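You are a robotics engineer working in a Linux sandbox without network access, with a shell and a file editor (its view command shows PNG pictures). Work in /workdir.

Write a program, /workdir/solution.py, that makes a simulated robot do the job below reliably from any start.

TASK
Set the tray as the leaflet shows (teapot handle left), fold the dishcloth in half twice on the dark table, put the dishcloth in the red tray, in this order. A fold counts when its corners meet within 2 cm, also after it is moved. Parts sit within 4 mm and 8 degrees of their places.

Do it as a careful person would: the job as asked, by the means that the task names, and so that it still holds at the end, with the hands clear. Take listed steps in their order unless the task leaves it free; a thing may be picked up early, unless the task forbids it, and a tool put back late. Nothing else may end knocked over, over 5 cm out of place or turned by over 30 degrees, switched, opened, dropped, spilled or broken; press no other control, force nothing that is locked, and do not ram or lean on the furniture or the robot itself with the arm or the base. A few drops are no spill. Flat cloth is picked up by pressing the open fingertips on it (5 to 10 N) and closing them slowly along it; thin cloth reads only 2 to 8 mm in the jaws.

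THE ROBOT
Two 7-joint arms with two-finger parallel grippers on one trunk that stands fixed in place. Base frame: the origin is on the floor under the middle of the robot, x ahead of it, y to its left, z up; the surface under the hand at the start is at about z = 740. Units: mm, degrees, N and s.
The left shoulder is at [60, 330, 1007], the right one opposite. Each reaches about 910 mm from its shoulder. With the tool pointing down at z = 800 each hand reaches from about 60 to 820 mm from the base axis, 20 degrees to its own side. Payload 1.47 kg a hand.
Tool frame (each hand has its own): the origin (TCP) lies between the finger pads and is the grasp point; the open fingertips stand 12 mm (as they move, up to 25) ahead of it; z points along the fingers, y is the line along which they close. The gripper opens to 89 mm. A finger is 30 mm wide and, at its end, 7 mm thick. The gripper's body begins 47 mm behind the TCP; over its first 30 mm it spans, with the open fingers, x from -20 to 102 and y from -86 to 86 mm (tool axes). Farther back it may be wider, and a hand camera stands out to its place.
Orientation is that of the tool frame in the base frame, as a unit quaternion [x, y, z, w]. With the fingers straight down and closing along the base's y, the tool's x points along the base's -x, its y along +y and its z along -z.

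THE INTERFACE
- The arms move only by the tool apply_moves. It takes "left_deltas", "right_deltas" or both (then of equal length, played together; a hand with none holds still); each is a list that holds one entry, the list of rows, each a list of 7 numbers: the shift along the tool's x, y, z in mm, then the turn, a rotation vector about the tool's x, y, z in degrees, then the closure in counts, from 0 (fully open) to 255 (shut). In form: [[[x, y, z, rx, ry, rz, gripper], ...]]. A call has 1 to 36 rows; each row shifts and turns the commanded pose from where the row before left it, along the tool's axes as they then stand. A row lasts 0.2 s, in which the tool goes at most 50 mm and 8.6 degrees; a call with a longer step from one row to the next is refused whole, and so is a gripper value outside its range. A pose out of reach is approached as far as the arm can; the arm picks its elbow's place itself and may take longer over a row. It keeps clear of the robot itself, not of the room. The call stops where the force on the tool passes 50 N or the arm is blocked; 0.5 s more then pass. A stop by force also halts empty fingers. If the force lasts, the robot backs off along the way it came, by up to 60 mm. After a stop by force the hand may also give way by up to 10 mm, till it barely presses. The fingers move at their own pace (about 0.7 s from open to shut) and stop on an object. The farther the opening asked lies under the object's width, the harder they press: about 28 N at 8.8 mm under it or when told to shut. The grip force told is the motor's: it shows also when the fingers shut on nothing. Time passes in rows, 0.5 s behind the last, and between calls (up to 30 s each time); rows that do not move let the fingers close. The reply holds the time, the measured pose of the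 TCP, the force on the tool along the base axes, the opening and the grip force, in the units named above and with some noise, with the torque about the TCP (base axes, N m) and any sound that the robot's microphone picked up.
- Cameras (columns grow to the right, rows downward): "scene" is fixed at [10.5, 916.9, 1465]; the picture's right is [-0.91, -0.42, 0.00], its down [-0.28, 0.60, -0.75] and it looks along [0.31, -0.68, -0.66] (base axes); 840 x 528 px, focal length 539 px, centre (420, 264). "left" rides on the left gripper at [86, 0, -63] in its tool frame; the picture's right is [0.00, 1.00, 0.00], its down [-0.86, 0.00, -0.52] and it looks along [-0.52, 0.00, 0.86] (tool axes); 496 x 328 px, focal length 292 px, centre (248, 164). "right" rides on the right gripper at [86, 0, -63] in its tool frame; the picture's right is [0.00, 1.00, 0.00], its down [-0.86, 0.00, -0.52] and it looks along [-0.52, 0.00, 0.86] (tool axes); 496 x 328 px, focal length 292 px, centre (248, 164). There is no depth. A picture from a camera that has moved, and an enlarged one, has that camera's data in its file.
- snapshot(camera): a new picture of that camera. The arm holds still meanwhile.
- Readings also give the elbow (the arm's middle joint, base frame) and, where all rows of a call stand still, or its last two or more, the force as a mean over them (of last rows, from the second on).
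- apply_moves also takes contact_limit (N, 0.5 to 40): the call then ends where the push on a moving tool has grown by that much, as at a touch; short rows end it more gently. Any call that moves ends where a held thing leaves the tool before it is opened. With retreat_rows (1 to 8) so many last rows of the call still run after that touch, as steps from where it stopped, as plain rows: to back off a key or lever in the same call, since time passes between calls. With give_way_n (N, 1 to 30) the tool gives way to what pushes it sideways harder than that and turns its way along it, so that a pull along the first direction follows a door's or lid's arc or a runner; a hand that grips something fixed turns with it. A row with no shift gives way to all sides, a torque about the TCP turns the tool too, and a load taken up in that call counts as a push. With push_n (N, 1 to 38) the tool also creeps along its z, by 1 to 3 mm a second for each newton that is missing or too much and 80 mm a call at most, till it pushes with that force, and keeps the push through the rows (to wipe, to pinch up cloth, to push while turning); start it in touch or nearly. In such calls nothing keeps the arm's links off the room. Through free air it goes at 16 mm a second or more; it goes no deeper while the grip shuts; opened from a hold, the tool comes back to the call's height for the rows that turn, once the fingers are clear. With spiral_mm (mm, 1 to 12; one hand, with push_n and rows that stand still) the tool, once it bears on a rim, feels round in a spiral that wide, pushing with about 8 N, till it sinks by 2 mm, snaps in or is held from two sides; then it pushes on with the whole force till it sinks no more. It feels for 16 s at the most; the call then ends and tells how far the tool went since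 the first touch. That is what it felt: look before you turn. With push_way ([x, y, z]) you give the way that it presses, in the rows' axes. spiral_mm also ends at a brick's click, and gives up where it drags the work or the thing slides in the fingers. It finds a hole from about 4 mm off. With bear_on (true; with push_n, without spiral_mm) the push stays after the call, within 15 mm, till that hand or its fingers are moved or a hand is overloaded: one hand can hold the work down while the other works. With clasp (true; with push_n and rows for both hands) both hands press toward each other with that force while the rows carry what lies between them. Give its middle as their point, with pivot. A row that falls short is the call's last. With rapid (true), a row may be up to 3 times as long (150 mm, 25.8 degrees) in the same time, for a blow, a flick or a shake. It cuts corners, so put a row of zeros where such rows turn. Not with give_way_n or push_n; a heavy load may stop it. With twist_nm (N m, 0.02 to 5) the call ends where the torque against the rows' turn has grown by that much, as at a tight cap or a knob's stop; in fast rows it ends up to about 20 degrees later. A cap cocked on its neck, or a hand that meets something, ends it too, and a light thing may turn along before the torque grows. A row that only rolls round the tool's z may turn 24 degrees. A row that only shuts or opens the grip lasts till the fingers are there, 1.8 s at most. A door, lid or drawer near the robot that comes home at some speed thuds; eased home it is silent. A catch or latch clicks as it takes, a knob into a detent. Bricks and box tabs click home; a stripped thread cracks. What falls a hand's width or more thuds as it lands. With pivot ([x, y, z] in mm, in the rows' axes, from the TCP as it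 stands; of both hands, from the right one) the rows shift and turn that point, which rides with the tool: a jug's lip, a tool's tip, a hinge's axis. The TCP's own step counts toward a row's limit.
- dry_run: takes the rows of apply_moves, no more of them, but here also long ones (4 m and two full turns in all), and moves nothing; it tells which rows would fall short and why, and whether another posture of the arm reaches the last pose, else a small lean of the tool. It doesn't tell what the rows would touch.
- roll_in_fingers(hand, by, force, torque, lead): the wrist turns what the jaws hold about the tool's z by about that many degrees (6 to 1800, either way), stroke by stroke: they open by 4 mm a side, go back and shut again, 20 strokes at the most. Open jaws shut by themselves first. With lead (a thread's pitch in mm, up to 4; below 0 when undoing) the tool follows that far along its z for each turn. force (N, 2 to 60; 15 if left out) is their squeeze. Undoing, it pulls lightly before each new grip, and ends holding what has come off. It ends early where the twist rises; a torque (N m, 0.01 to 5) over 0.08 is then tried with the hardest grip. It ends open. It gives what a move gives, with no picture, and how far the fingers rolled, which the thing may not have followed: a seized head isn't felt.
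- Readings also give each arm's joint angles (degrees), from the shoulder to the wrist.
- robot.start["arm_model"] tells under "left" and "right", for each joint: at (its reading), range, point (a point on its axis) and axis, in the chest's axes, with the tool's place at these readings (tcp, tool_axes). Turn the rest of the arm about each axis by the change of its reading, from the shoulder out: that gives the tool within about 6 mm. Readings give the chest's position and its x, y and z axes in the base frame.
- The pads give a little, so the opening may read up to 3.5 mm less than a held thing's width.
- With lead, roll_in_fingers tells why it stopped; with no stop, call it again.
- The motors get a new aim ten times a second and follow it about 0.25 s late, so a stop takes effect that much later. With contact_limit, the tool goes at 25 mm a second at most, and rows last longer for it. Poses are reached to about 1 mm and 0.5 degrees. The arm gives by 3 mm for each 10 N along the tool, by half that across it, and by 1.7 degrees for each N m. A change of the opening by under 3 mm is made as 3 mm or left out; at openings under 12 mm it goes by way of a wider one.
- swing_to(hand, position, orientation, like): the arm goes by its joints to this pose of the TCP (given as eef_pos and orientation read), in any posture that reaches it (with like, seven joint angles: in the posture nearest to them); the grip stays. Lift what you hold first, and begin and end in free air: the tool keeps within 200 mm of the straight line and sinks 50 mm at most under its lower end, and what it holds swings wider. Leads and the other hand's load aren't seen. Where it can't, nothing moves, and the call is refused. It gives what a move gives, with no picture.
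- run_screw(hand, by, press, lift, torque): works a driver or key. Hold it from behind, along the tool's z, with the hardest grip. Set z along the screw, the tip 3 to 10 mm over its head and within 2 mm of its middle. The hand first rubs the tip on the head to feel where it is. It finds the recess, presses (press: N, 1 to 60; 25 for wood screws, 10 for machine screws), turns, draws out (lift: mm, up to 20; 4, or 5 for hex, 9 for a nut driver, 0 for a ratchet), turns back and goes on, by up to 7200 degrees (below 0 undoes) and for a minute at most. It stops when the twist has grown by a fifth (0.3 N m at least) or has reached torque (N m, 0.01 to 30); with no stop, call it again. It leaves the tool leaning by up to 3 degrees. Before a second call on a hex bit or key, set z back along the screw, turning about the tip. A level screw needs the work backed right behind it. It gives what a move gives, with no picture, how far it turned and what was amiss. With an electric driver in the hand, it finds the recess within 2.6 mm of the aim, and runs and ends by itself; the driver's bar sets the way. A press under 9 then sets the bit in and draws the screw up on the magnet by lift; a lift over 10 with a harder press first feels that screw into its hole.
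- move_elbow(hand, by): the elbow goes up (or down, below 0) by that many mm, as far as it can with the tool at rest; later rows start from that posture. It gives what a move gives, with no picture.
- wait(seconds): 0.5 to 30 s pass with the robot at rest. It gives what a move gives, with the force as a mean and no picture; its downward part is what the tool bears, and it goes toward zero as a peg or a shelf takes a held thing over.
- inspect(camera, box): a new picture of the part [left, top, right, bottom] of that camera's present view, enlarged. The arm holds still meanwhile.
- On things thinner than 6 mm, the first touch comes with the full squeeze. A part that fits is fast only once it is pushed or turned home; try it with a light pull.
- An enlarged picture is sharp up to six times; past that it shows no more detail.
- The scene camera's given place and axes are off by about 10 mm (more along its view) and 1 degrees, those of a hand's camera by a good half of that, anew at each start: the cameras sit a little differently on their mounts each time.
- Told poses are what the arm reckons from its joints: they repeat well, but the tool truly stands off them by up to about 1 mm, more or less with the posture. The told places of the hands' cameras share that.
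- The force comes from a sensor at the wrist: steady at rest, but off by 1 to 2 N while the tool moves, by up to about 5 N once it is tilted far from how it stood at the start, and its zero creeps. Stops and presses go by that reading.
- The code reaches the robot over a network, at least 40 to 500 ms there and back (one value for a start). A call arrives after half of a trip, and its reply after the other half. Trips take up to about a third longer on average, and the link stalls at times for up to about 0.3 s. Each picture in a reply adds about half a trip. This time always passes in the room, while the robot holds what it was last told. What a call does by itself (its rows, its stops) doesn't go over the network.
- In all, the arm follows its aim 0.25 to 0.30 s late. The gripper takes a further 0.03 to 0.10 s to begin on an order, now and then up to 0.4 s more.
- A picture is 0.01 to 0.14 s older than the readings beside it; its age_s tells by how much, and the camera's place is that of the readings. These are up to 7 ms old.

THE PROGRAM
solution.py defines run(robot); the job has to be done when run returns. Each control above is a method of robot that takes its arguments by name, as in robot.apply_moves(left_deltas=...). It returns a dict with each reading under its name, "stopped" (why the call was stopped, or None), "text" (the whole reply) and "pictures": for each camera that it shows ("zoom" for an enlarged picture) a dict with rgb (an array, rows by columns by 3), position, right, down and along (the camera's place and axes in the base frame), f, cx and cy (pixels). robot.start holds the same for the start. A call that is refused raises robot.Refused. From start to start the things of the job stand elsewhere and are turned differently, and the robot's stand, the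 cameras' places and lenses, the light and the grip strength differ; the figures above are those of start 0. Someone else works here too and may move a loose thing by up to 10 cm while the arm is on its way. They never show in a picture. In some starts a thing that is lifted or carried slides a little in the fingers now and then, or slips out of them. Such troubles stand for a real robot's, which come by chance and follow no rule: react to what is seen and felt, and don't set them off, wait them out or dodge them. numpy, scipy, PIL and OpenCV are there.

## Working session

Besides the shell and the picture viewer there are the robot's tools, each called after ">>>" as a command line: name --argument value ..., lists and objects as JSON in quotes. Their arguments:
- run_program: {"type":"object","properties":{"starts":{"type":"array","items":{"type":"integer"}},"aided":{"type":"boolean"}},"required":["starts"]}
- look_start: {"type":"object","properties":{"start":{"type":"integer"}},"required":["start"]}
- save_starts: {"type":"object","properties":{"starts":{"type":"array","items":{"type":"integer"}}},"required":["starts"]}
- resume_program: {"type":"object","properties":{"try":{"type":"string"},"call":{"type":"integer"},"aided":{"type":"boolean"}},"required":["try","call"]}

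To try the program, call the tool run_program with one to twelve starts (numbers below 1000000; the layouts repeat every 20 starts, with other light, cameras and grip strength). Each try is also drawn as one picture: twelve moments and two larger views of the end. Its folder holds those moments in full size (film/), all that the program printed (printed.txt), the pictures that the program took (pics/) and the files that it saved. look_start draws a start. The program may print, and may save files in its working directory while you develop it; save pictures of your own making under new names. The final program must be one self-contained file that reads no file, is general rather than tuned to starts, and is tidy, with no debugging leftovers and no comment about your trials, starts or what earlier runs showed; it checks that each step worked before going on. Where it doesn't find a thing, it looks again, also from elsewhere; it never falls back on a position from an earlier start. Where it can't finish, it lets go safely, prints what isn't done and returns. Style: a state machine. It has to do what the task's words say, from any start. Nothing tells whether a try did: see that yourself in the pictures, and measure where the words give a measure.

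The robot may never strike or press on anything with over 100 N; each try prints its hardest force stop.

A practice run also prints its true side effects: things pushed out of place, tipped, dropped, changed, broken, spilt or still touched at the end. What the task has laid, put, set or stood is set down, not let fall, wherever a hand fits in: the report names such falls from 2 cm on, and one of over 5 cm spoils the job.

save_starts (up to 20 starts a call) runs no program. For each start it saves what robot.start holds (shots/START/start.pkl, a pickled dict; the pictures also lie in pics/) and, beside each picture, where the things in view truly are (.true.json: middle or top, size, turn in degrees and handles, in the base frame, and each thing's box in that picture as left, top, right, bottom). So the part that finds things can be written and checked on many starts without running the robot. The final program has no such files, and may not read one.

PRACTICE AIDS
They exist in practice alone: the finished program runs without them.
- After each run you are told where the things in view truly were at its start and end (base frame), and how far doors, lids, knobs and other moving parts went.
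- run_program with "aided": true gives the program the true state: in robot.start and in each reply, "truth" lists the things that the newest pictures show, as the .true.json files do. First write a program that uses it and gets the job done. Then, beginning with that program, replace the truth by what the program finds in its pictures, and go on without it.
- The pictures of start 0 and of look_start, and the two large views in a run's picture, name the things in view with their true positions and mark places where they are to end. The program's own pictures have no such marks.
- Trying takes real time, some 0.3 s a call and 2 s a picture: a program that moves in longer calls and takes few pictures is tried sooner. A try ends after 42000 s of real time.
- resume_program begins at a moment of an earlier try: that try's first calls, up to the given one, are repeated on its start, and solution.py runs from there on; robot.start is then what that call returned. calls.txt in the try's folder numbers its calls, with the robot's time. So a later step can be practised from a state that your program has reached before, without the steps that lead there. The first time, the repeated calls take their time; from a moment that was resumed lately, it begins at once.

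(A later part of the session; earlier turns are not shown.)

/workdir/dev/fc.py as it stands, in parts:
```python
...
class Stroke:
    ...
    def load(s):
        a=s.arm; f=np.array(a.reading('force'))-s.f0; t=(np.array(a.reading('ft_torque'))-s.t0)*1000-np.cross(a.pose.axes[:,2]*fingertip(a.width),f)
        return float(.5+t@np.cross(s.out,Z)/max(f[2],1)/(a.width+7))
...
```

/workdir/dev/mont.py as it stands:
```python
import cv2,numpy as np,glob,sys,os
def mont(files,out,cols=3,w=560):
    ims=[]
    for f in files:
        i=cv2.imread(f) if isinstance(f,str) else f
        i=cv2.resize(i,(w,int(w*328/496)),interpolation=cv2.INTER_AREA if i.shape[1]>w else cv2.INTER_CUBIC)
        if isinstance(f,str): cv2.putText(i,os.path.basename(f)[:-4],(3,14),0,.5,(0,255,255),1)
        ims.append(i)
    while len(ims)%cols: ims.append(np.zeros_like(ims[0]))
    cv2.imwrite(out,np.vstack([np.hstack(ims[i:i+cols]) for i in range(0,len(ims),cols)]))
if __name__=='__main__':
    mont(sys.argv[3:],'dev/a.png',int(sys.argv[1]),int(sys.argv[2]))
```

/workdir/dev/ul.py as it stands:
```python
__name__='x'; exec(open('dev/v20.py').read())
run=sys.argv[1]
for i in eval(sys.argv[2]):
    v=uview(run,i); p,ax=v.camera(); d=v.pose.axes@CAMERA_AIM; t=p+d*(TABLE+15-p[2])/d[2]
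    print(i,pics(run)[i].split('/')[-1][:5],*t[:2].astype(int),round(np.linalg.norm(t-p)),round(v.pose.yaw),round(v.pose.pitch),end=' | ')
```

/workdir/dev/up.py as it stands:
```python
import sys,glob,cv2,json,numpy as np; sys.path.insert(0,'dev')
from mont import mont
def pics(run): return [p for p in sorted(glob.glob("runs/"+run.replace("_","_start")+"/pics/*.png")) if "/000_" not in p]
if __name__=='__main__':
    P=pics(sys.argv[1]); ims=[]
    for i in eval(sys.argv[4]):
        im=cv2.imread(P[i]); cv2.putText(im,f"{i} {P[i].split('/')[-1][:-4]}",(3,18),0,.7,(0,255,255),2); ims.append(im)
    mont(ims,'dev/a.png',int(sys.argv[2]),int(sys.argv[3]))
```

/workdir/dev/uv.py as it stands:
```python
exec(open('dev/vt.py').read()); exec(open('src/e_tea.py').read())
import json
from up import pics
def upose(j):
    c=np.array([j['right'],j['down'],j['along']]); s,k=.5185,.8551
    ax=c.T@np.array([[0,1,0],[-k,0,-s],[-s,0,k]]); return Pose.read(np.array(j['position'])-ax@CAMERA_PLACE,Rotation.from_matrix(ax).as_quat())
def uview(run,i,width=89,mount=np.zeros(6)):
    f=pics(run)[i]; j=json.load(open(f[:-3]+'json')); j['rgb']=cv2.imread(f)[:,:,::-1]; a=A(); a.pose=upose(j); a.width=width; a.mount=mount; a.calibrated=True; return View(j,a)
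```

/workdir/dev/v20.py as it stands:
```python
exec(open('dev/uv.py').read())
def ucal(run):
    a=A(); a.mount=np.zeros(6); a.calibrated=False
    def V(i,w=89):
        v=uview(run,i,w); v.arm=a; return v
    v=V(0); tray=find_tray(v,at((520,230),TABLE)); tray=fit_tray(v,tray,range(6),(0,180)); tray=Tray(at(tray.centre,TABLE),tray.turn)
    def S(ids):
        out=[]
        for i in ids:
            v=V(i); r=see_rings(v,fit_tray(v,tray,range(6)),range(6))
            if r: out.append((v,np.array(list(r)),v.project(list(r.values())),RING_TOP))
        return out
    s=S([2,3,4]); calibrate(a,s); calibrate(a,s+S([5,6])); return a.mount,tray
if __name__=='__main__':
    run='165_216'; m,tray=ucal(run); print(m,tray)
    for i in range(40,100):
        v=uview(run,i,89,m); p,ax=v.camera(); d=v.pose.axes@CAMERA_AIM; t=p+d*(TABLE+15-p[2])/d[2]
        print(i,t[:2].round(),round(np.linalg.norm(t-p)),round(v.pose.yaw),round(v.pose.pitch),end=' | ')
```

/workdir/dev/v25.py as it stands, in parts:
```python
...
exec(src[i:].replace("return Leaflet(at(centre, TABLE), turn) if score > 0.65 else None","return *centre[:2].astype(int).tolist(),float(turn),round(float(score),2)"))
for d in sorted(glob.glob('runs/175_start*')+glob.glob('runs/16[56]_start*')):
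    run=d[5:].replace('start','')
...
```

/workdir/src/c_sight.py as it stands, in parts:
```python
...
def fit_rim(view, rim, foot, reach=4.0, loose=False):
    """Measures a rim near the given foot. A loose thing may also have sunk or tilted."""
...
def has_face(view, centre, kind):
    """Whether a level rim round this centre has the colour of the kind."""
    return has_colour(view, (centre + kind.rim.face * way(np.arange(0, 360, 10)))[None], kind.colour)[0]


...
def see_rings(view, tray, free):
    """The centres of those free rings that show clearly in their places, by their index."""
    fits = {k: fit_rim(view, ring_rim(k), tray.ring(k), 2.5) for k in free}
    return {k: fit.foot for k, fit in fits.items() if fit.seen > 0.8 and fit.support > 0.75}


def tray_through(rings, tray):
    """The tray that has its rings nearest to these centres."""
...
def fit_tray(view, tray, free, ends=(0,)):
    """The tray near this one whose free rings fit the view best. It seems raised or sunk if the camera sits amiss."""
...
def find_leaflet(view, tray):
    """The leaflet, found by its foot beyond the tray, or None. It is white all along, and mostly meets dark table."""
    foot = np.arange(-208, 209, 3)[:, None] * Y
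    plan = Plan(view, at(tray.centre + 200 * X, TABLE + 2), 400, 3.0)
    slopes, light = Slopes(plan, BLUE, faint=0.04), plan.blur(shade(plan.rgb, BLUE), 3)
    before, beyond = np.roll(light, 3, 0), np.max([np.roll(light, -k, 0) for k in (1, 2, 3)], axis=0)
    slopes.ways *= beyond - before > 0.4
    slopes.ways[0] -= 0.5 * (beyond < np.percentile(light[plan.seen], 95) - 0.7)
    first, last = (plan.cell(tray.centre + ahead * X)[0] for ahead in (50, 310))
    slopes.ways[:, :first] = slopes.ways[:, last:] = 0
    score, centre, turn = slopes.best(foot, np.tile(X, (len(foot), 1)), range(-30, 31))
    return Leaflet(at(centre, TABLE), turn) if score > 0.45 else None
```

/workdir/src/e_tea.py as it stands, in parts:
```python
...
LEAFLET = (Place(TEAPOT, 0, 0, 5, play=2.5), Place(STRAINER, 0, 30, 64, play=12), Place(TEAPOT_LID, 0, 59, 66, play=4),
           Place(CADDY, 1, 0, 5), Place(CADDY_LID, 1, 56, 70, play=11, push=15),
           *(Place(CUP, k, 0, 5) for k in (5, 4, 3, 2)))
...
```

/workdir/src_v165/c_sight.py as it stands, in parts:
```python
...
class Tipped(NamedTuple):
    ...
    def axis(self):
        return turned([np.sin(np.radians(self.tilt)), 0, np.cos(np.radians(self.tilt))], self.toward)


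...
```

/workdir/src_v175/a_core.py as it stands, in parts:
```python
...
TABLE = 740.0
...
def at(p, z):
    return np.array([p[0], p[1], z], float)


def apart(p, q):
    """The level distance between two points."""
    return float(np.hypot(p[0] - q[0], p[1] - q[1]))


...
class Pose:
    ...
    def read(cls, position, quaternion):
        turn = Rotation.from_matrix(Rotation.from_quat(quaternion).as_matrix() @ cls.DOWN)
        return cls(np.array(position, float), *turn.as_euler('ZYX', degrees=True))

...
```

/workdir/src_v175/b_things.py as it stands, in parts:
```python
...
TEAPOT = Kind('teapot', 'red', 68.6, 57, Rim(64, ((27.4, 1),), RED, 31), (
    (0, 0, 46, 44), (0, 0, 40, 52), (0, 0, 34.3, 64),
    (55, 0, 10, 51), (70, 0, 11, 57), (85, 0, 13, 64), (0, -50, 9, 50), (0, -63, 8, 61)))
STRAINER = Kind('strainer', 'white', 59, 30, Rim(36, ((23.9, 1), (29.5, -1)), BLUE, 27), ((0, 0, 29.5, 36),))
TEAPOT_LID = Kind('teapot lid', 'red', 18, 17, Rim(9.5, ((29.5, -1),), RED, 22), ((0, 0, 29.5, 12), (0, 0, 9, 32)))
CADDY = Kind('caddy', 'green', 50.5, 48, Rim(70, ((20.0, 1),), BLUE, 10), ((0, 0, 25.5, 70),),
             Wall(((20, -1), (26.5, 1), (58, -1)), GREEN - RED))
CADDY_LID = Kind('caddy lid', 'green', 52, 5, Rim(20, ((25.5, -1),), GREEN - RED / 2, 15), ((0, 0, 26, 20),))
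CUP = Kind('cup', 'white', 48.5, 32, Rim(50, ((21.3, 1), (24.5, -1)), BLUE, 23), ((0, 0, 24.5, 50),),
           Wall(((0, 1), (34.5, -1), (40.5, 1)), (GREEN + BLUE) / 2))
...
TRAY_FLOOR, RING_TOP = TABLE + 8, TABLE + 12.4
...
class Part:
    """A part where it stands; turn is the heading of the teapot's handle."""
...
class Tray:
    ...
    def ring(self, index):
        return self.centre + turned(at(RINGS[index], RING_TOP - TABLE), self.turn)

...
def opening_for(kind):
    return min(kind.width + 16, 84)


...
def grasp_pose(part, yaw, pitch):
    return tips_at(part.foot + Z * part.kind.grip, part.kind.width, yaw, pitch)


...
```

View /workdir/dev/a.png

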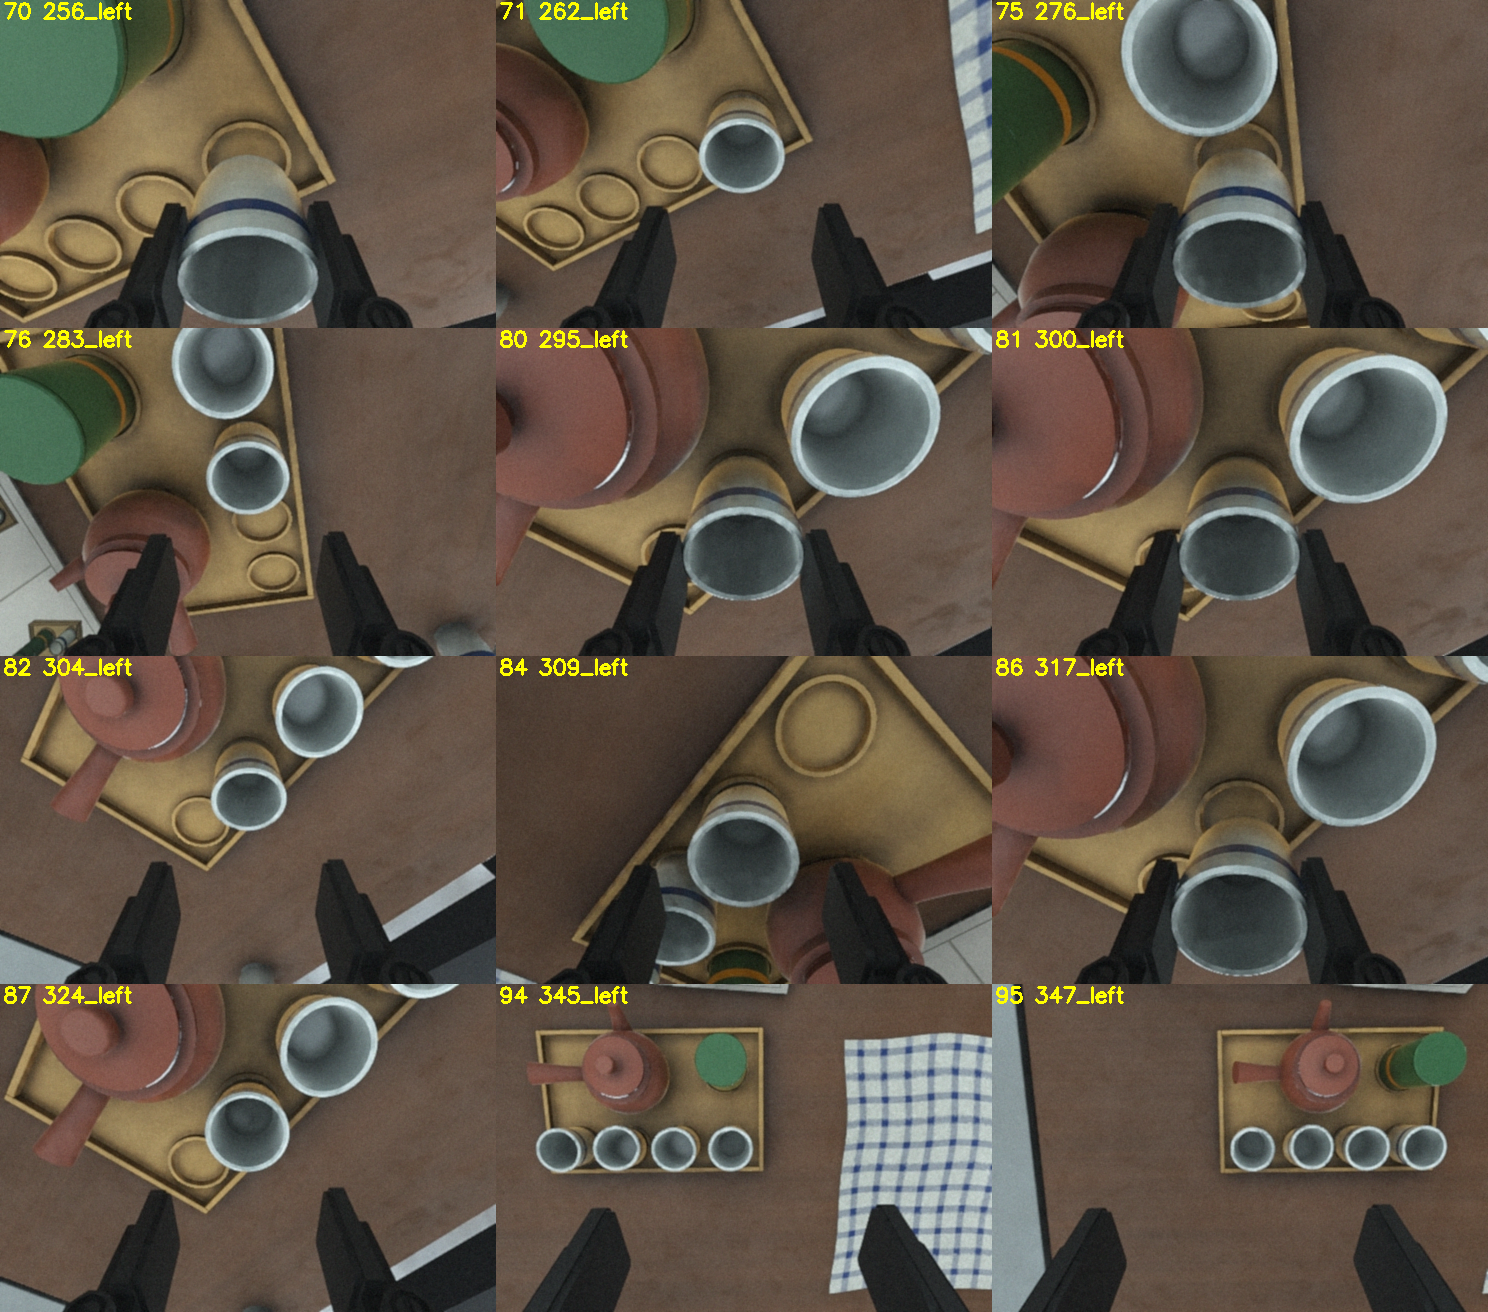

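```bash
cd /workdir && sed -i 's/if score > 0.45 else None/if score > 0.5 else None/' src/c_sight.py; sed -n '293,326p' runs/175_start242/calls.txt | cut -c1-260; ls runs/175_start242; sed -n 1,85p src/b_things.py; cat > dev/v27.py <<'E'
__name__='x'; exec(open('dev/v20.py').read())
run='175_242'; m,tray=ucal(run); print(m.round(2))
v=uview(run,3,89,m); tray=fit_tray(v,tray,range(6)); r=see_rings(v,tray,range(6)); tray=tray_through(list(r.items()),tray); print(tray,[tray.ring(k).round(1) for k in range(6)])
for i,k in ((71,5),(76,4),(82,3),(83,3),(84,3),(87,3),(92,2),(92,3),(91,3),(94,3),(95,3),(94,4),(95,4),(82,4),(87,4)):
    v=uview(run,i,70,m); foot=at(tray.ring(k),TRAY_FLOOR)
    a=fit_rim(v,CUP.rim,foot,6); b=fit_rim(v,CUP.rim,a.foot,4,loose=True)
    print(i,k,(a.foot-foot).round(1),round(a.support,2),'loose rim',(b.foot+b.axis*CUP.rim.height-foot-Z*CUP.rim.height).round(1),np.degrees(b.axis[:2]).round(1),round(b.support,2))
E
python3 dev/v27.py
```

```text
293 560.1 s snapshot
294 561.9 s apply_moves
295 564.1 s apply_moves
296 565.8 s apply_moves
297 567.8 s apply_moves
298 568.1 s snapshot
299 572.1 s apply_moves
300 572.4 s snapshot
301 575.7 s apply_moves
302 576.0 s snapshot
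303 578.8 s apply_moves
304 579.1 s snapshot
305 581.8 s swing_to
306 586.4 s apply_moves
307 586.8 s snapshot
308 589.4 s swing_to
309 593.3 s apply_moves
310 593.6 s snapshot
311 600.3 s apply_moves
312 600.6 s snapshot
313 604.6 s apply_moves
314 604.9 s snapshot
315 609.0 s apply_moves
316 609.3 s snapshot
317 613.7 s apply_moves
318 614.0 s snapshot
319 617.5 s apply_moves
320 617.8 s snapshot
321 622.3 s apply_moves
322 622.7 s snapshot
323 626.9 s apply_moves
324 627.2 s snapshot
325 631.3 s apply_moves
326 636.4 s apply_moves
calls.txt
film
film.png
pics
printed.txt
solution.py


# ---------------------------------------------------------------- the tea things

RED, GREEN, BLUE = np.eye(3)


class Rim(NamedTuple):
    """A level circle that the cameras measure."""
    height: float       # above the foot
    edges: tuple        # radius of each edge, and +1 or -1 as it gets lighter or darker outward
    tone: np.ndarray    # the colour in which the edges show
    face: float         # a radius at which the thing's own colour shows


class Wall(NamedTuple):
    """The side of a part that can lie on it."""
    edges: tuple        # height of each edge round it, and +1 or -1 as it gets lighter or darker upward
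    tone: np.ndarray    # the colour in which these edges and its outline show


@dataclass(frozen=True, eq=False)
class Kind:
    """The shape of a round part. Heights count from its foot."""
    name: str
    colour: str
    width: float        # across the place where it is gripped
    grip: float         # height of the fingertips in that grip
    rim: Rim
    hull: tuple         # upright cylinders (x, y, radius, top) that enclose it
    wall: Wall = None

    @property
    def top(self):
        return max(c[3] for c in self.hull)


TEAPOT = Kind('teapot', 'red', 68.6, 57, Rim(64, ((27.4, 1),), RED, 31), (
    (0, 0, 46, 44), (0, 0, 40, 52), (0, 0, 34.3, 64),
    (55, 0, 10, 51), (70, 0, 11, 57), (85, 0, 13, 64), (0, -50, 9, 50), (0, -63, 8, 61)))
STRAINER = Kind('strainer', 'white', 59, 30, Rim(36, ((23.9, 1), (29.5, -1)), BLUE, 27), ((0, 0, 29.5, 36),))
TEAPOT_LID = Kind('teapot lid', 'red', 18, 17, Rim(9.5, ((29.5, -1),), RED, 22), ((0, 0, 29.5, 12), (0, 0, 9, 32)))
CADDY = Kind('caddy', 'green', 50.5, 48, Rim(70, ((20.0, 1),), BLUE, 10), ((0, 0, 25.5, 70),),
             Wall(((20, -1), (26.5, 1), (58, -1)), GREEN - RED))
CADDY_LID = Kind('caddy lid', 'green', 52, 5, Rim(20, ((25.5, -1),), GREEN - RED / 2, 15), ((0, 0, 26, 20),))
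CUP = Kind('cup', 'white', 48.5, 32, Rim(50, ((21.3, 1), (24.5, -1)), BLUE, 23), ((0, 0, 24.5, 50),),
           Wall(((0, 1), (34.5, -1), (40.5, 1)), (GREEN + BLUE) / 2))

TRAY_HALF = np.array([87.0, 135.0])
TRAY_FLOOR, RING_TOP = TABLE + 8, TABLE + 12.4
RINGS = np.array([(34, 20, 34.2), (40, -88.2, 28.7),                    # x, y and radius on the tray
                  (-52.3, 96, 23.7), (-52.3, 32, 23.7), (-52.3, -32, 23.7), (-52.3, -96, 23.7)])


@dataclass(eq=False)
class Part:
    """A part where it stands; turn is the heading of the teapot's handle."""
    kind: Kind
    foot: np.ndarray
    turn: float = 0.0
    placed: bool = False

    def hull(self):
        hull = np.array(self.kind.hull, float)
        centres = turned(hull[:, :3] * [1, 1, 0], self.turn) + self.foot
        return np.c_[centres[:, :2], hull[:, 2], hull[:, 3] + self.foot[2]]

    def underside(self):
        """Points that bound the part from below while it is carried."""
        return np.array([at(c, self.foot[2]) + c[2] * way(a) for c in self.hull() for a in range(0, 360, 30)])


@dataclass
class Tray:
    centre: np.ndarray
    turn: float = 0.0

    def ring(self, index):
        return self.centre + turned(at(RINGS[index], RING_TOP - TABLE), self.turn)

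    def hull(self):
        spots = [(x, y, 0) for x in np.linspace(-79, 79, 10) for y in np.linspace(-127, 127, 15)]
        return np.array([(x, y, 10, TABLE + 16) for x, y, _ in turned(spots, self.turn) + self.centre])


[ 0.4   3.9   0.76  0.05 -0.05  0.76]
Tray(centre=array([585.39437463, 125.15995766, 740.        ]), turn=np.float64(0.016165624652132397)) [array([619.4, 145.2, 752.4]), array([625.4,  37. , 752.4]), array([533.1, 221.1, 752.4]), array([533.1, 157.1, 752.4]), array([533.1,  93.1, 752.4]), array([533.1,  29.1, 752.4])]
71 5 [ 0.1  0.5 -0. ] 1.0 loose rim [-0.1  0.6 -0.5] [-0.1  0.1] 1.0
76 4 [ 0.3 -0.4 -0. ] 0.99 loose rim [ 0.4 -0.1 -0.6] [0.3 0.3] 0.99
82 3 [-2.6  2.2  0. ] 0.65 loose rim [-3.4  2.6  1.7] [-6.5  4.5] 1.0
83 3 [-0.9 -0.1  0. ] 0.57 loose rim [-3.1  2.   2.2] [-6.4  3.6] 1.0
84 3 [ 0. -1.  0.] 0.68 loose rim [-3.3  2.2  1.8] [-6.4  3.9] 1.0
87 3 [0.8 0.5 0. ] 0.58 loose rim [ 2.9 -2.   2. ] [ 6.7 -5.8] 1.0
92 2 [ 0.6 -0.3 -0. ] 0.99 loose rim [ 0.6 -0.6 -0.5] [-0.  -0.3] 1.0
92 3 [ 0.7 -2.4  0. ] 0.52 loose rim [ 2.9 -3.1  1.4] [ 6.9 -5.7] 0.98
91 3 [ 2.2  0.8 -0. ] 0.39 loose rim [2.1 4.2 3.3] [4.8 0.4] 0.4
94 3 [ 2.8 -1.9  0. ] 0.86 loose rim [ 2.8 -2.1  0.7] [ 6.3 -8.2] 1.0
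95 3 [ 2.4 -2.1 -0. ] 1.0 loose rim [ 2.9 -1.9  1.8] [ 6.  -4.7] 1.0
94 4 [ 0.3 -1.   0. ] 1.0 loose rim [ 0.1 -0.9 -0.8] [-1.6 -3. ] 1.0
95 4 [0.1 0.1 0. ] 1.0 loose rim [0.2 0.5 0.8] [-0.5  0.6] 1.0
82 4 [ 0.1  0.2 -0. ] 1.0 loose rim [-0.1  0.2 -0.5] [-0. -0.] 1.0
87 4 [ 0.2 -0.  -0. ] 1.0 loose rim [-0.  -0.  -0.5] [-0.2 -0.3] 1.0
```

```bash
cd /workdir && sed -n 107,195p src/b_things.py; cat > dev/v28.py <<'E'
__name__='x'; exec(open('dev/v20.py').read())
import glob,collections
from multiprocessing import Pool
def one(d):
    out=[]
    run=d[5:].replace('start','')
    try:
        m,tray=ucal(run)
        v=uview(run,3,89,m); tray=fit_tray(v,tray,range(6)); r=see_rings(v,tray,range(6)); tray=tray_through(list(r.items()),tray)
    except Exception as e: return out
    for i,f in enumerate(pics(run)):
        if 'left' not in f: continue
        pose=upose(json.load(open(f[:-3]+'json')))
        for pl in LEAFLET:
            k=pl.kind; foot=at(tray.ring(pl.ring),TRAY_FLOOR+pl.seat)
            g=grasp_pose(Part(k,foot,90),pose.yaw,pose.pitch).p+Z*(k.top-k.grip+65)
            if apart(g,pose.p)<6 and abs(g[2]-pose.p[2])<4:
                v=uview(run,i,k.width+8,m); a=fit_rim(v,k.rim,foot,6)
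                if a.support>0.4 and has_face(v,foot+Z*k.rim.height,k):
                    b=fit_rim(v,k.rim,foot,6,loose=True)
                    out.append((k.name,run,i,np.degrees(np.hypot(*b.axis[:2])),b.foot[2]-foot[2],a.support,b.support,b.seen))
    return out
import os
R=[]
for d in sorted(glob.glob('runs/175_start*')+glob.glob('runs/16[56]_start*')): R+=one(d)
for k in sorted({r[0] for r in R}):
    A_=np.array([r[3:] for r in R if r[0]==k]); print(k,len(A_),'\n',np.percentile(A_,[0,50,90,100],axis=0).round(2).T.tolist())
for r in R:
    if r[3]>2.5 or abs(r[4])>2: print(r[:3],np.round(r[3:],2))
E
python3 dev/v28.py
```

```text
def opening_for(kind):
    return min(kind.width + 16, 84)


def hand_gap(pose, width, hulls):
    """The room round a hand at this pose; the fingers may come nearer to things than the rest."""
    points = pose.to_base(hand_points(width))
    fingers = 2 * len(finger_points(width))
    return min(clearance(points[:fingers], hulls), clearance(points[fingers:], hulls) / 2,
               (points[fingers:, 2].min() - TABLE) / 2)


def grasp_pose(part, yaw, pitch):
    return tips_at(part.foot + Z * part.kind.grip, part.kind.width, yaw, pitch)


class Grasp(NamedTuple):
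    """The hand's yaws for taking a part and for setting it down, and its pitch."""
    take: float
    put: float
    pitch: float


def plan_grasp(arm, part, goal, hulls):
    """The grasp with the most room round the hand, where the part stands and where it is to stand."""
    def merit(thing, yaw, pitch, width):
        pose = grasp_pose(thing, yaw, pitch)
        if not (arm.reaches(pose) and arm.reaches(pose.shifted(Z * 90))):
            return -1e3
        return min(hand_gap(pose, width, hulls), 14) - abs(arm.polar(pose)[2] - 180) / 100

    if part.kind is TEAPOT:
        offsets = [side + skew for side in (90, 270) for skew in range(-30, 31, 15)]
        takes, puts = np.add(offsets, part.turn), np.add(offsets, goal.turn)
    else:
        takes = puts = np.arange(0, 360, 10.0)
    best = None
    for pitch in (0, 10, -10, 20, -20, 30):
        take = np.array([merit(part, yaw, pitch, opening_for(part.kind)) for yaw in takes])
        put = np.array([merit(goal, yaw, pitch, part.kind.width + 8) for yaw in puts])
        score = np.minimum.outer(take, put) + np.add.outer(take, put) / 4 - abs(pitch) / 3
        if part.kind is TEAPOT:
            score = np.where(np.eye(len(takes)), score, -1e4)
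        i, j = np.unravel_index(score.argmax(), score.shape)
        if best is None or score[i, j] > best[0]:
            best = score[i, j], min(take[i], put[j]), takes[i], puts[j], pitch
        if best[0] > 18 - (abs(pitch) + 10) / 3:
            break
    if best[1] < -3:
        raise Trouble(f'there is no room or reach to move the {part.kind.name}')
    return Grasp(*best[2:])


def travel(arm, goal, hulls, width):
    """Takes the empty hand up, across and down to the goal."""
    start, points = arm.pose, hand_points(max(arm.width, width))
    for height in np.arange(min(start.p[2], goal.p[2]), TABLE + 340, 15).tolist() + [TABLE + 340]:
        ends = [q.raised_to(max(height, q.p[2])) for q in (start, goal)]
        if all(clearance(q.to_base(points), hulls) > 18 for q in arm.route(*ends, 18)[:-1]):
            break
    arm.must(ends[0], *[Step(q, width) for q in arm.route(*ends)], goal, pace=40, hold=1)


def convey(arm, load, goal, hulls, headroom=15.0):
    """Carries a part to the goal, round things rather than over them, so that it never hangs higher than it must."""
    start = arm.pose
    points = np.vstack([hand_points(arm.width), (load.underside() - start.p) @ start.axes])
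    lowest = start.p[2] - load.foot[2] + TABLE + headroom
    direct = [q.raised_to(lowest) for q in [start] + arm.route(start, goal, int(apart(start.p, goal.p) / 16) + 4)]
    aside = way(heading(goal.p - start.p) + 90)

    def lift(pose):
        spots = pose.to_base(points)
        over = cdist(spots[:, :2], hulls[:, :2]) < hulls[:, 2] + 10
        return ((hulls[:, 3] + max(headroom, 23) - spots[:, 2:]) * over).max()

    def detour(where, by):
        bends = np.interp(np.linspace(0, 1, len(direct)), [0, where - 0.1, where + 0.1, 1], [0, by, by, 0])
        poses = [q.shifted(aside * bend) for q, bend in zip(direct, bends)]
        if by and not all(arm.reaches(q) and arm.polar(q)[1] > 220 for q in poses[1:-1]):
            return np.inf, poses
        lifts = maximum_filter1d([lift(q) for q in poses], 3)
        legs = np.linalg.norm(np.diff([q.p for q in poses], axis=0), axis=1)
        return legs @ (15 + np.minimum(lifts[1:], 50)) ** 2, [q.shifted(Z * up) for q, up in zip(poses, lifts)]

    ways = [detour(0.5, 0)] + [detour(where, by) for where in (0.3, 0.5, 0.7) for by in (-120, -75, -35, 35, 75, 120)]
    arm.must(*min(ways, key=lambda w: w[0])[1], goal, pace=20, hold=1)


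caddy 33 
 [[0.06, 0.25, 0.45, 0.62], [-2.33, 0.1, 0.77, 1.14], [1.0, 1.0, 1.0, 1.0], [1.0, 1.0, 1.0, 1.0], [1.0, 1.0, 1.0, 1.0]]
cup 122 
 [[0.02, 0.26, 0.57, 8.87], [-1.91, -0.24, 0.28, 2.65], [0.58, 1.0, 1.0, 1.0], [0.99, 1.0, 1.0, 1.0], [1.0, 1.0, 1.0, 1.0]]
strainer 31 
 [[0.06, 0.22, 0.35, 0.4], [-1.86, -0.5, -0.03, 0.23], [0.88, 1.0, 1.0, 1.0], [0.97, 1.0, 1.0, 1.0], [1.0, 1.0, 1.0, 1.0]]
teapot 35 
 [[0.03, 0.33, 0.58, 4.73], [-2.79, -1.24, -0.66, 0.1], [0.65, 0.99, 1.0, 1.0], [0.99, 1.0, 1.0, 1.0], [1.0, 1.0, 1.0, 1.0]]
teapot lid 33 
 [[0.06, 0.29, 0.81, 1.64], [-0.75, 0.12, 0.76, 1.67], [0.92, 1.0, 1.0, 1.0], [0.94, 1.0, 1.0, 1.0], [1.0, 1.0, 1.0, 1.0]]
('teapot', '165_218', 14) [ 0.09 -2.65  0.65  1.    1.  ]
('teapot', '166_209', 15) [ 0.55 -2.79  0.78  1.    1.  ]
('caddy', '166_209', 30) [ 0.46 -2.33  1.    1.    1.  ]
('teapot', '166_211', 26) [ 0.03 -2.33  0.83  1.    1.  ]
('teapot', '175_239', 16) [ 0.44 -2.46  0.92  1.    1.  ]
('caddy', '175_239', 31) [ 0.41 -2.13  1.    1.    1.  ]
('teapot', '175_242', 17) [ 4.73 -0.18  0.79  1.    1.  ]
('teapot', '175_242', 22) [ 0.22 -2.44  0.78  1.    1.  ]
('caddy', '175_242', 37) [ 0.51 -2.02  1.    1.    1.  ]
('cup', '175_242', 87) [8.87 2.65 0.58 1.   1.  ]
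```

```bash
cd /workdir && cat > dev/v29.py <<'E'
__name__='x'; exec(open('dev/v20.py').read())
import glob,collections
def one(d):
    out=[]
    run=d[5:].replace('start','')
    try: m,tray=ucal(run)
    except Exception as e: return out
    for i,f in enumerate(pics(run)):
        if 'left' not in f: continue
        pose=upose(json.load(open(f[:-3]+'json')))
        for k in (TEAPOT,STRAINER,TEAPOT_LID,CADDY,CADDY_LID,CUP):
          for up,z in ((15,TABLE),(70,TABLE),(65,TRAY_FLOOR+56)):
            if up==65 and k is not CADDY_LID: continue
            foot=pose.p-grasp_pose(Part(k,np.zeros(3),90),pose.yaw,pose.pitch).p-Z*(k.top-k.grip+up)
            if abs(foot[2]-z)<(2 if up!=65 else 9):
                foot=at(foot,z)
                v=uview(run,i,opening_for(k) if up!=65 else 60,m); a=fit_rim(v,k.rim,foot,4)
                if a.support>0.4 and has_face(v,foot+Z*k.rim.height,k):
                    b=fit_rim(v,k.rim,foot,6,loose=True)
                    out.append((k.name+str(up),run,i,np.degrees(np.hypot(*b.axis[:2])),b.foot[2]-foot[2],a.support,b.support,b.seen))
    return out
R=[]
for d in sorted(glob.glob('runs/175_start*')+glob.glob('runs/16[56]_start*')): R+=one(d)
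for k in sorted({r[0] for r in R}):
    A_=np.array([r[3:] for r in R if r[0]==k]); print(k,len(A_),np.percentile(A_[:,:4],[0,50,100],axis=0).round(2).T.tolist())
for r in R:
    if r[3]>2.5: print(r[:3],np.round(r[3:],2))
E
python3 dev/v29.py
```

```text
caddy lid15 32 [[0.22, 0.62, 1.42], [-2.92, -1.04, 0.03], [0.65, 0.94, 1.0], [0.96, 0.99, 1.0]]
caddy lid65 6 [[5.61, 12.96, 20.62], [-17.82, -7.32, -1.96], [0.4, 0.44, 0.64], [0.51, 0.56, 0.9]]
caddy lid70 29 [[0.04, 1.09, 2.57], [-3.58, -1.23, 0.12], [0.81, 0.99, 1.0], [0.96, 1.0, 1.0]]
caddy15 32 [[0.03, 0.25, 0.61], [-1.4, 0.29, 1.17], [0.81, 1.0, 1.0], [1.0, 1.0, 1.0]]
caddy70 38 [[0.08, 0.3, 0.65], [-2.48, 0.36, 9.11], [0.4, 1.0, 1.0], [1.0, 1.0, 1.0]]
cup15 129 [[0.02, 0.15, 10.17], [-2.32, -0.41, 14.95], [0.45, 1.0, 1.0], [0.51, 1.0, 1.0]]
cup70 158 [[0.02, 0.25, 7.34], [-1.78, 0.01, 9.75], [0.4, 1.0, 1.0], [0.69, 1.0, 1.0]]
strainer15 33 [[0.02, 0.17, 0.81], [-2.08, -0.53, -0.11], [0.55, 0.99, 1.0], [0.9, 1.0, 1.0]]
strainer70 29 [[0.02, 0.18, 0.83], [-2.21, -0.4, 0.52], [0.83, 1.0, 1.0], [0.92, 1.0, 1.0]]
teapot lid15 33 [[0.03, 0.2, 0.47], [-1.57, -0.04, 0.69], [0.87, 1.0, 1.0], [0.95, 1.0, 1.0]]
teapot lid70 29 [[0.03, 0.28, 0.63], [-0.45, 0.08, 0.77], [0.99, 1.0, 1.0], [1.0, 1.0, 1.0]]
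teapot15 35 [[0.01, 0.12, 0.41], [-2.64, -0.87, -0.07], [0.49, 1.0, 1.0], [0.99, 1.0, 1.0]]
teapot70 38 [[0.02, 0.23, 0.49], [-3.18, -1.31, -0.38], [0.61, 1.0, 1.0], [0.99, 1.0, 1.0]]
('caddy lid65', '165_202', 31) [ 17.94 -17.82   0.4    0.51   1.  ]
('caddy lid65', '166_202', 31) [14.45 -1.96  0.44  0.56  1.  ]
('caddy lid65', '166_205', 35) [20.62 -6.28  0.44  0.56  1.  ]
('cup15', '166_205', 44) [10.17 14.95  0.45  0.51  1.  ]
('caddy lid65', '166_210', 37) [ 5.61 -5.42  0.64  0.9   1.  ]
('caddy lid70', '166_211', 66) [ 2.57 -2.74  0.99  1.    1.  ]
('caddy lid65', '175_221', 33) [ 11.47 -17.07   0.4    0.51   1.  ]
('cup70', '175_221', 53) [7.34 9.75 0.4  0.69 1.  ]
('caddy lid65', '175_227', 30) [11.   -8.35  0.43  0.57  1.  ]
```

```bash
cd /workdir && cat runs/175_start228/printed.txt; N=$(ls runs/175_start228/pics/*.png | grep -v /000_ | wc -l); python3 dev/ul.py 175_228 "range(60,$N)"
```

```text
Not done: the second fold's corners do not meet.
60 230_l 636 254 525 180 23 | 61 233_r 451 -76 486 120 23 | 62 235_r 422 -88 426 -90 23 | 63 238_r 444 -90 465 -180 23 | 64 240_r 482 -93 425 90 23 | 65 242_r 444 -288 485 180 23 | 66 244_r 425 -359 416 180 23 | 67 246_r 482 -94 424 90 23 | 68 250_r 419 -222 185 89 0 | 69 262_r 405 -69 325 180 23 | 70 267_r 460 -183 188 180 -14 | 71 275_l 316 -108 130 -1 0 | 72 278_l 315 -6 131 0 0 | 73 279_r 497 -11 126 180 -14 | 74 281_l 311 1 130 0 0 | 75 282_r 495 -2 125 180 -14 | 76 284_l 311 11 130 -1 0 | 77 285_r 493 4 126 180 -14 | 78 287_l 311 20 130 -1 0 | 79 288_r 495 14 125 180 -14 | 80 290_l 311 23 130 0 0 | 81 291_r 495 14 125 180 -14 | 82 293_l 311 26 130 0 0 | 83 294_r 494 13 127 179 -14 | 84 314_r 408 2 315 -180 23 | 85 316_r 449 -350 416 -180 23 | 86 318_r 404 19 215 -179 0 | 87 327_r 449 -350 416 -180 23 | 88 329_r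 451 -350 316 180 23 | 89 337_r 451 -348 416 -180 23 | 90 339_r 446 -345 316 -180 23 | 
```

```bash
cd /workdir && sed -e 's/for pl in LEAFLET:/for pl in LEAFLET[4:5]:/; s/abs(g\[2\]-pose.p\[2\])<4/abs(g[2]-pose.p[2])<25/; s/a.support>0.4 and/a.support>0.3 and/; s/b.seen))/pose.p[2]-g[2]))/' dev/v28.py > dev/v28b.py; python3 dev/v28b.py; python3 dev/up.py 175_228 3 496 "[67,69,72,73,78,79,82,83,84,86,88,90]"
```

```text
caddy lid 53 
 [[2.53, 5.5, 22.64, 40.2], [-21.08, -5.3, -3.68, -0.32], [0.31, 0.68, 0.86, 0.92], [0.44, 0.86, 0.94, 0.97], [-13.58, -10.75, -6.25, -5.37]]
('caddy lid', '165_201', 52) [  6.66  -5.49   0.86   0.86 -12.47]
('caddy lid', '165_202', 31) [ 23.08 -14.88   0.4    0.54  -6.88]
('caddy lid', '165_202', 36) [  4.1   -4.75   0.82   0.85 -13.05]
('caddy lid', '165_207', 31) [ 15.25 -14.56   0.5    0.6   -6.9 ]
('caddy lid', '165_207', 36) [  5.89  -4.39   0.85   0.96 -12.74]
('caddy lid', '165_208', 32) [12.4  -5.92  0.31  0.57 -6.96]
('caddy lid', '165_208', 37) [  3.89  -5.58   0.71   0.94 -12.6 ]
('caddy lid', '165_212', 32) [ 19.06 -15.47   0.32   0.56  -6.73]
('caddy lid', '165_212', 37) [ 5.53 -4.47  0.61  0.85 -9.85]
('caddy lid', '165_213', 50) [  2.53  -4.09   0.68   0.83 -13.41]
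('caddy lid', '165_214', 37) [  4.04  -5.44   0.89   0.9  -12.7 ]
('caddy lid', '165_215', 46) [  2.61  -5.08   0.92   0.97 -11.18]
('caddy lid', '165_216', 31) [ 17.83 -13.34   0.33   0.56  -6.6 ]
('caddy lid', '165_216', 36) [  3.5   -4.56   0.83   0.96 -12.4 ]
('caddy lid', '165_217', 48) [ 18.43 -21.08   0.32   0.56  -6.97]
('caddy lid', '165_217', 53) [  2.95  -5.04   0.68   0.9  -10.98]
('caddy lid', '165_218', 29) [16.16 -6.87  0.31  0.53 -6.05]
('caddy lid', '165_218', 34) [  3.53  -6.1    0.78   0.96 -12.65]
('caddy lid', '166_200', 35) [ 5.19 -4.17  0.83  0.88 -9.57]
('caddy lid', '166_202', 31) [25.24 -0.32  0.38  0.57 -6.09]
('caddy lid', '166_202', 36) [  4.42  -4.92   0.85   0.93 -12.42]
('caddy lid', '166_203', 32) [ 25.12 -13.3    0.39   0.53  -7.45]
('caddy lid', '166_203', 37) [  4.16  -4.12   0.88   0.88 -12.28]
('caddy lid', '166_204', 33) [ 17.53 -17.     0.32   0.56  -6.34]
('caddy lid', '166_204', 38) [  3.91  -4.34   0.88   0.94 -12.3 ]
('caddy lid', '166_205', 35) [20.9  -1.03  0.44  0.54 -6.09]
('caddy lid', '166_205', 40) [  3.15  -3.69   0.78   0.89 -12.59]
('caddy lid', '166_206', 38) [ 2.93 -3.56  0.85  0.94 -9.31]
('caddy lid', '166_209', 35) [  5.86  -6.65   0.71   0.88 -11.42]
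('caddy lid', '166_210', 37) [ 5.5  -5.36  0.67  0.9  -8.88]
('caddy lid', '166_211', 65) [ 40.2  -18.94   0.31   0.57  -6.24]
('caddy lid', '166_211', 70) [  4.87  -5.39   0.71   0.9  -10.45]
('caddy lid', '166_216', 33) [ 16.87 -15.31   0.32   0.56  -7.04]
('caddy lid', '166_216', 38) [  4.53  -4.67   0.85   0.9  -12.01]
('caddy lid', '166_222', 31) [ 13.71 -12.73   0.38   0.62  -6.11]
('caddy lid', '166_222', 36) [  4.03  -4.19   0.6    0.9  -11.3 ]
('caddy lid', '175_220', 35) [ 3.91 -5.3   0.83  0.81 -9.8 ]
('caddy lid', '175_221', 33) [ 14.95 -15.91   0.33   0.56  -6.57]
('caddy lid', '175_221', 38) [  4.38  -5.19   0.82   0.93 -13.58]
('caddy lid', '175_227', 30) [10.88 -8.39  0.44  0.56 -6.94]
('caddy lid', '175_227', 35) [  5.1   -4.15   0.82   0.93 -12.5 ]
('caddy lid', '175_228', 36) [  3.51  -3.84   0.74   0.93 -11.94]
('caddy lid', '175_232', 32) [ 15.24 -17.22   0.33   0.53  -7.1 ]
('caddy lid', '175_232', 37) [  6.3   -4.79   0.69   0.9  -11.94]
('caddy lid', '175_233', 34) [ 25.93 -11.76   0.33   0.5   -6.32]
('caddy lid', '175_233', 39) [  3.76  -4.69   0.71   0.83 -13.35]
('caddy lid', '175_234', 37) [  4.02  -3.67   0.78   0.88 -10.95]
('caddy lid', '175_235', 31) [18.29 -7.76  0.39  0.54 -6.39]
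('caddy lid', '175_235', 36) [  6.57  -5.     0.89   0.93 -10.75]
('caddy lid', '175_238', 29) [ 24.28 -11.98   0.31   0.44  -5.37]
('caddy lid', '175_238', 34) [  4.32  -2.61   0.86   0.88 -13.14]
('caddy lid', '175_239', 36) [  2.84  -5.41   0.6    0.9  -12.4 ]
('caddy lid', '175_242', 42) [  3.45  -3.56   0.68   0.83 -11.33]
```

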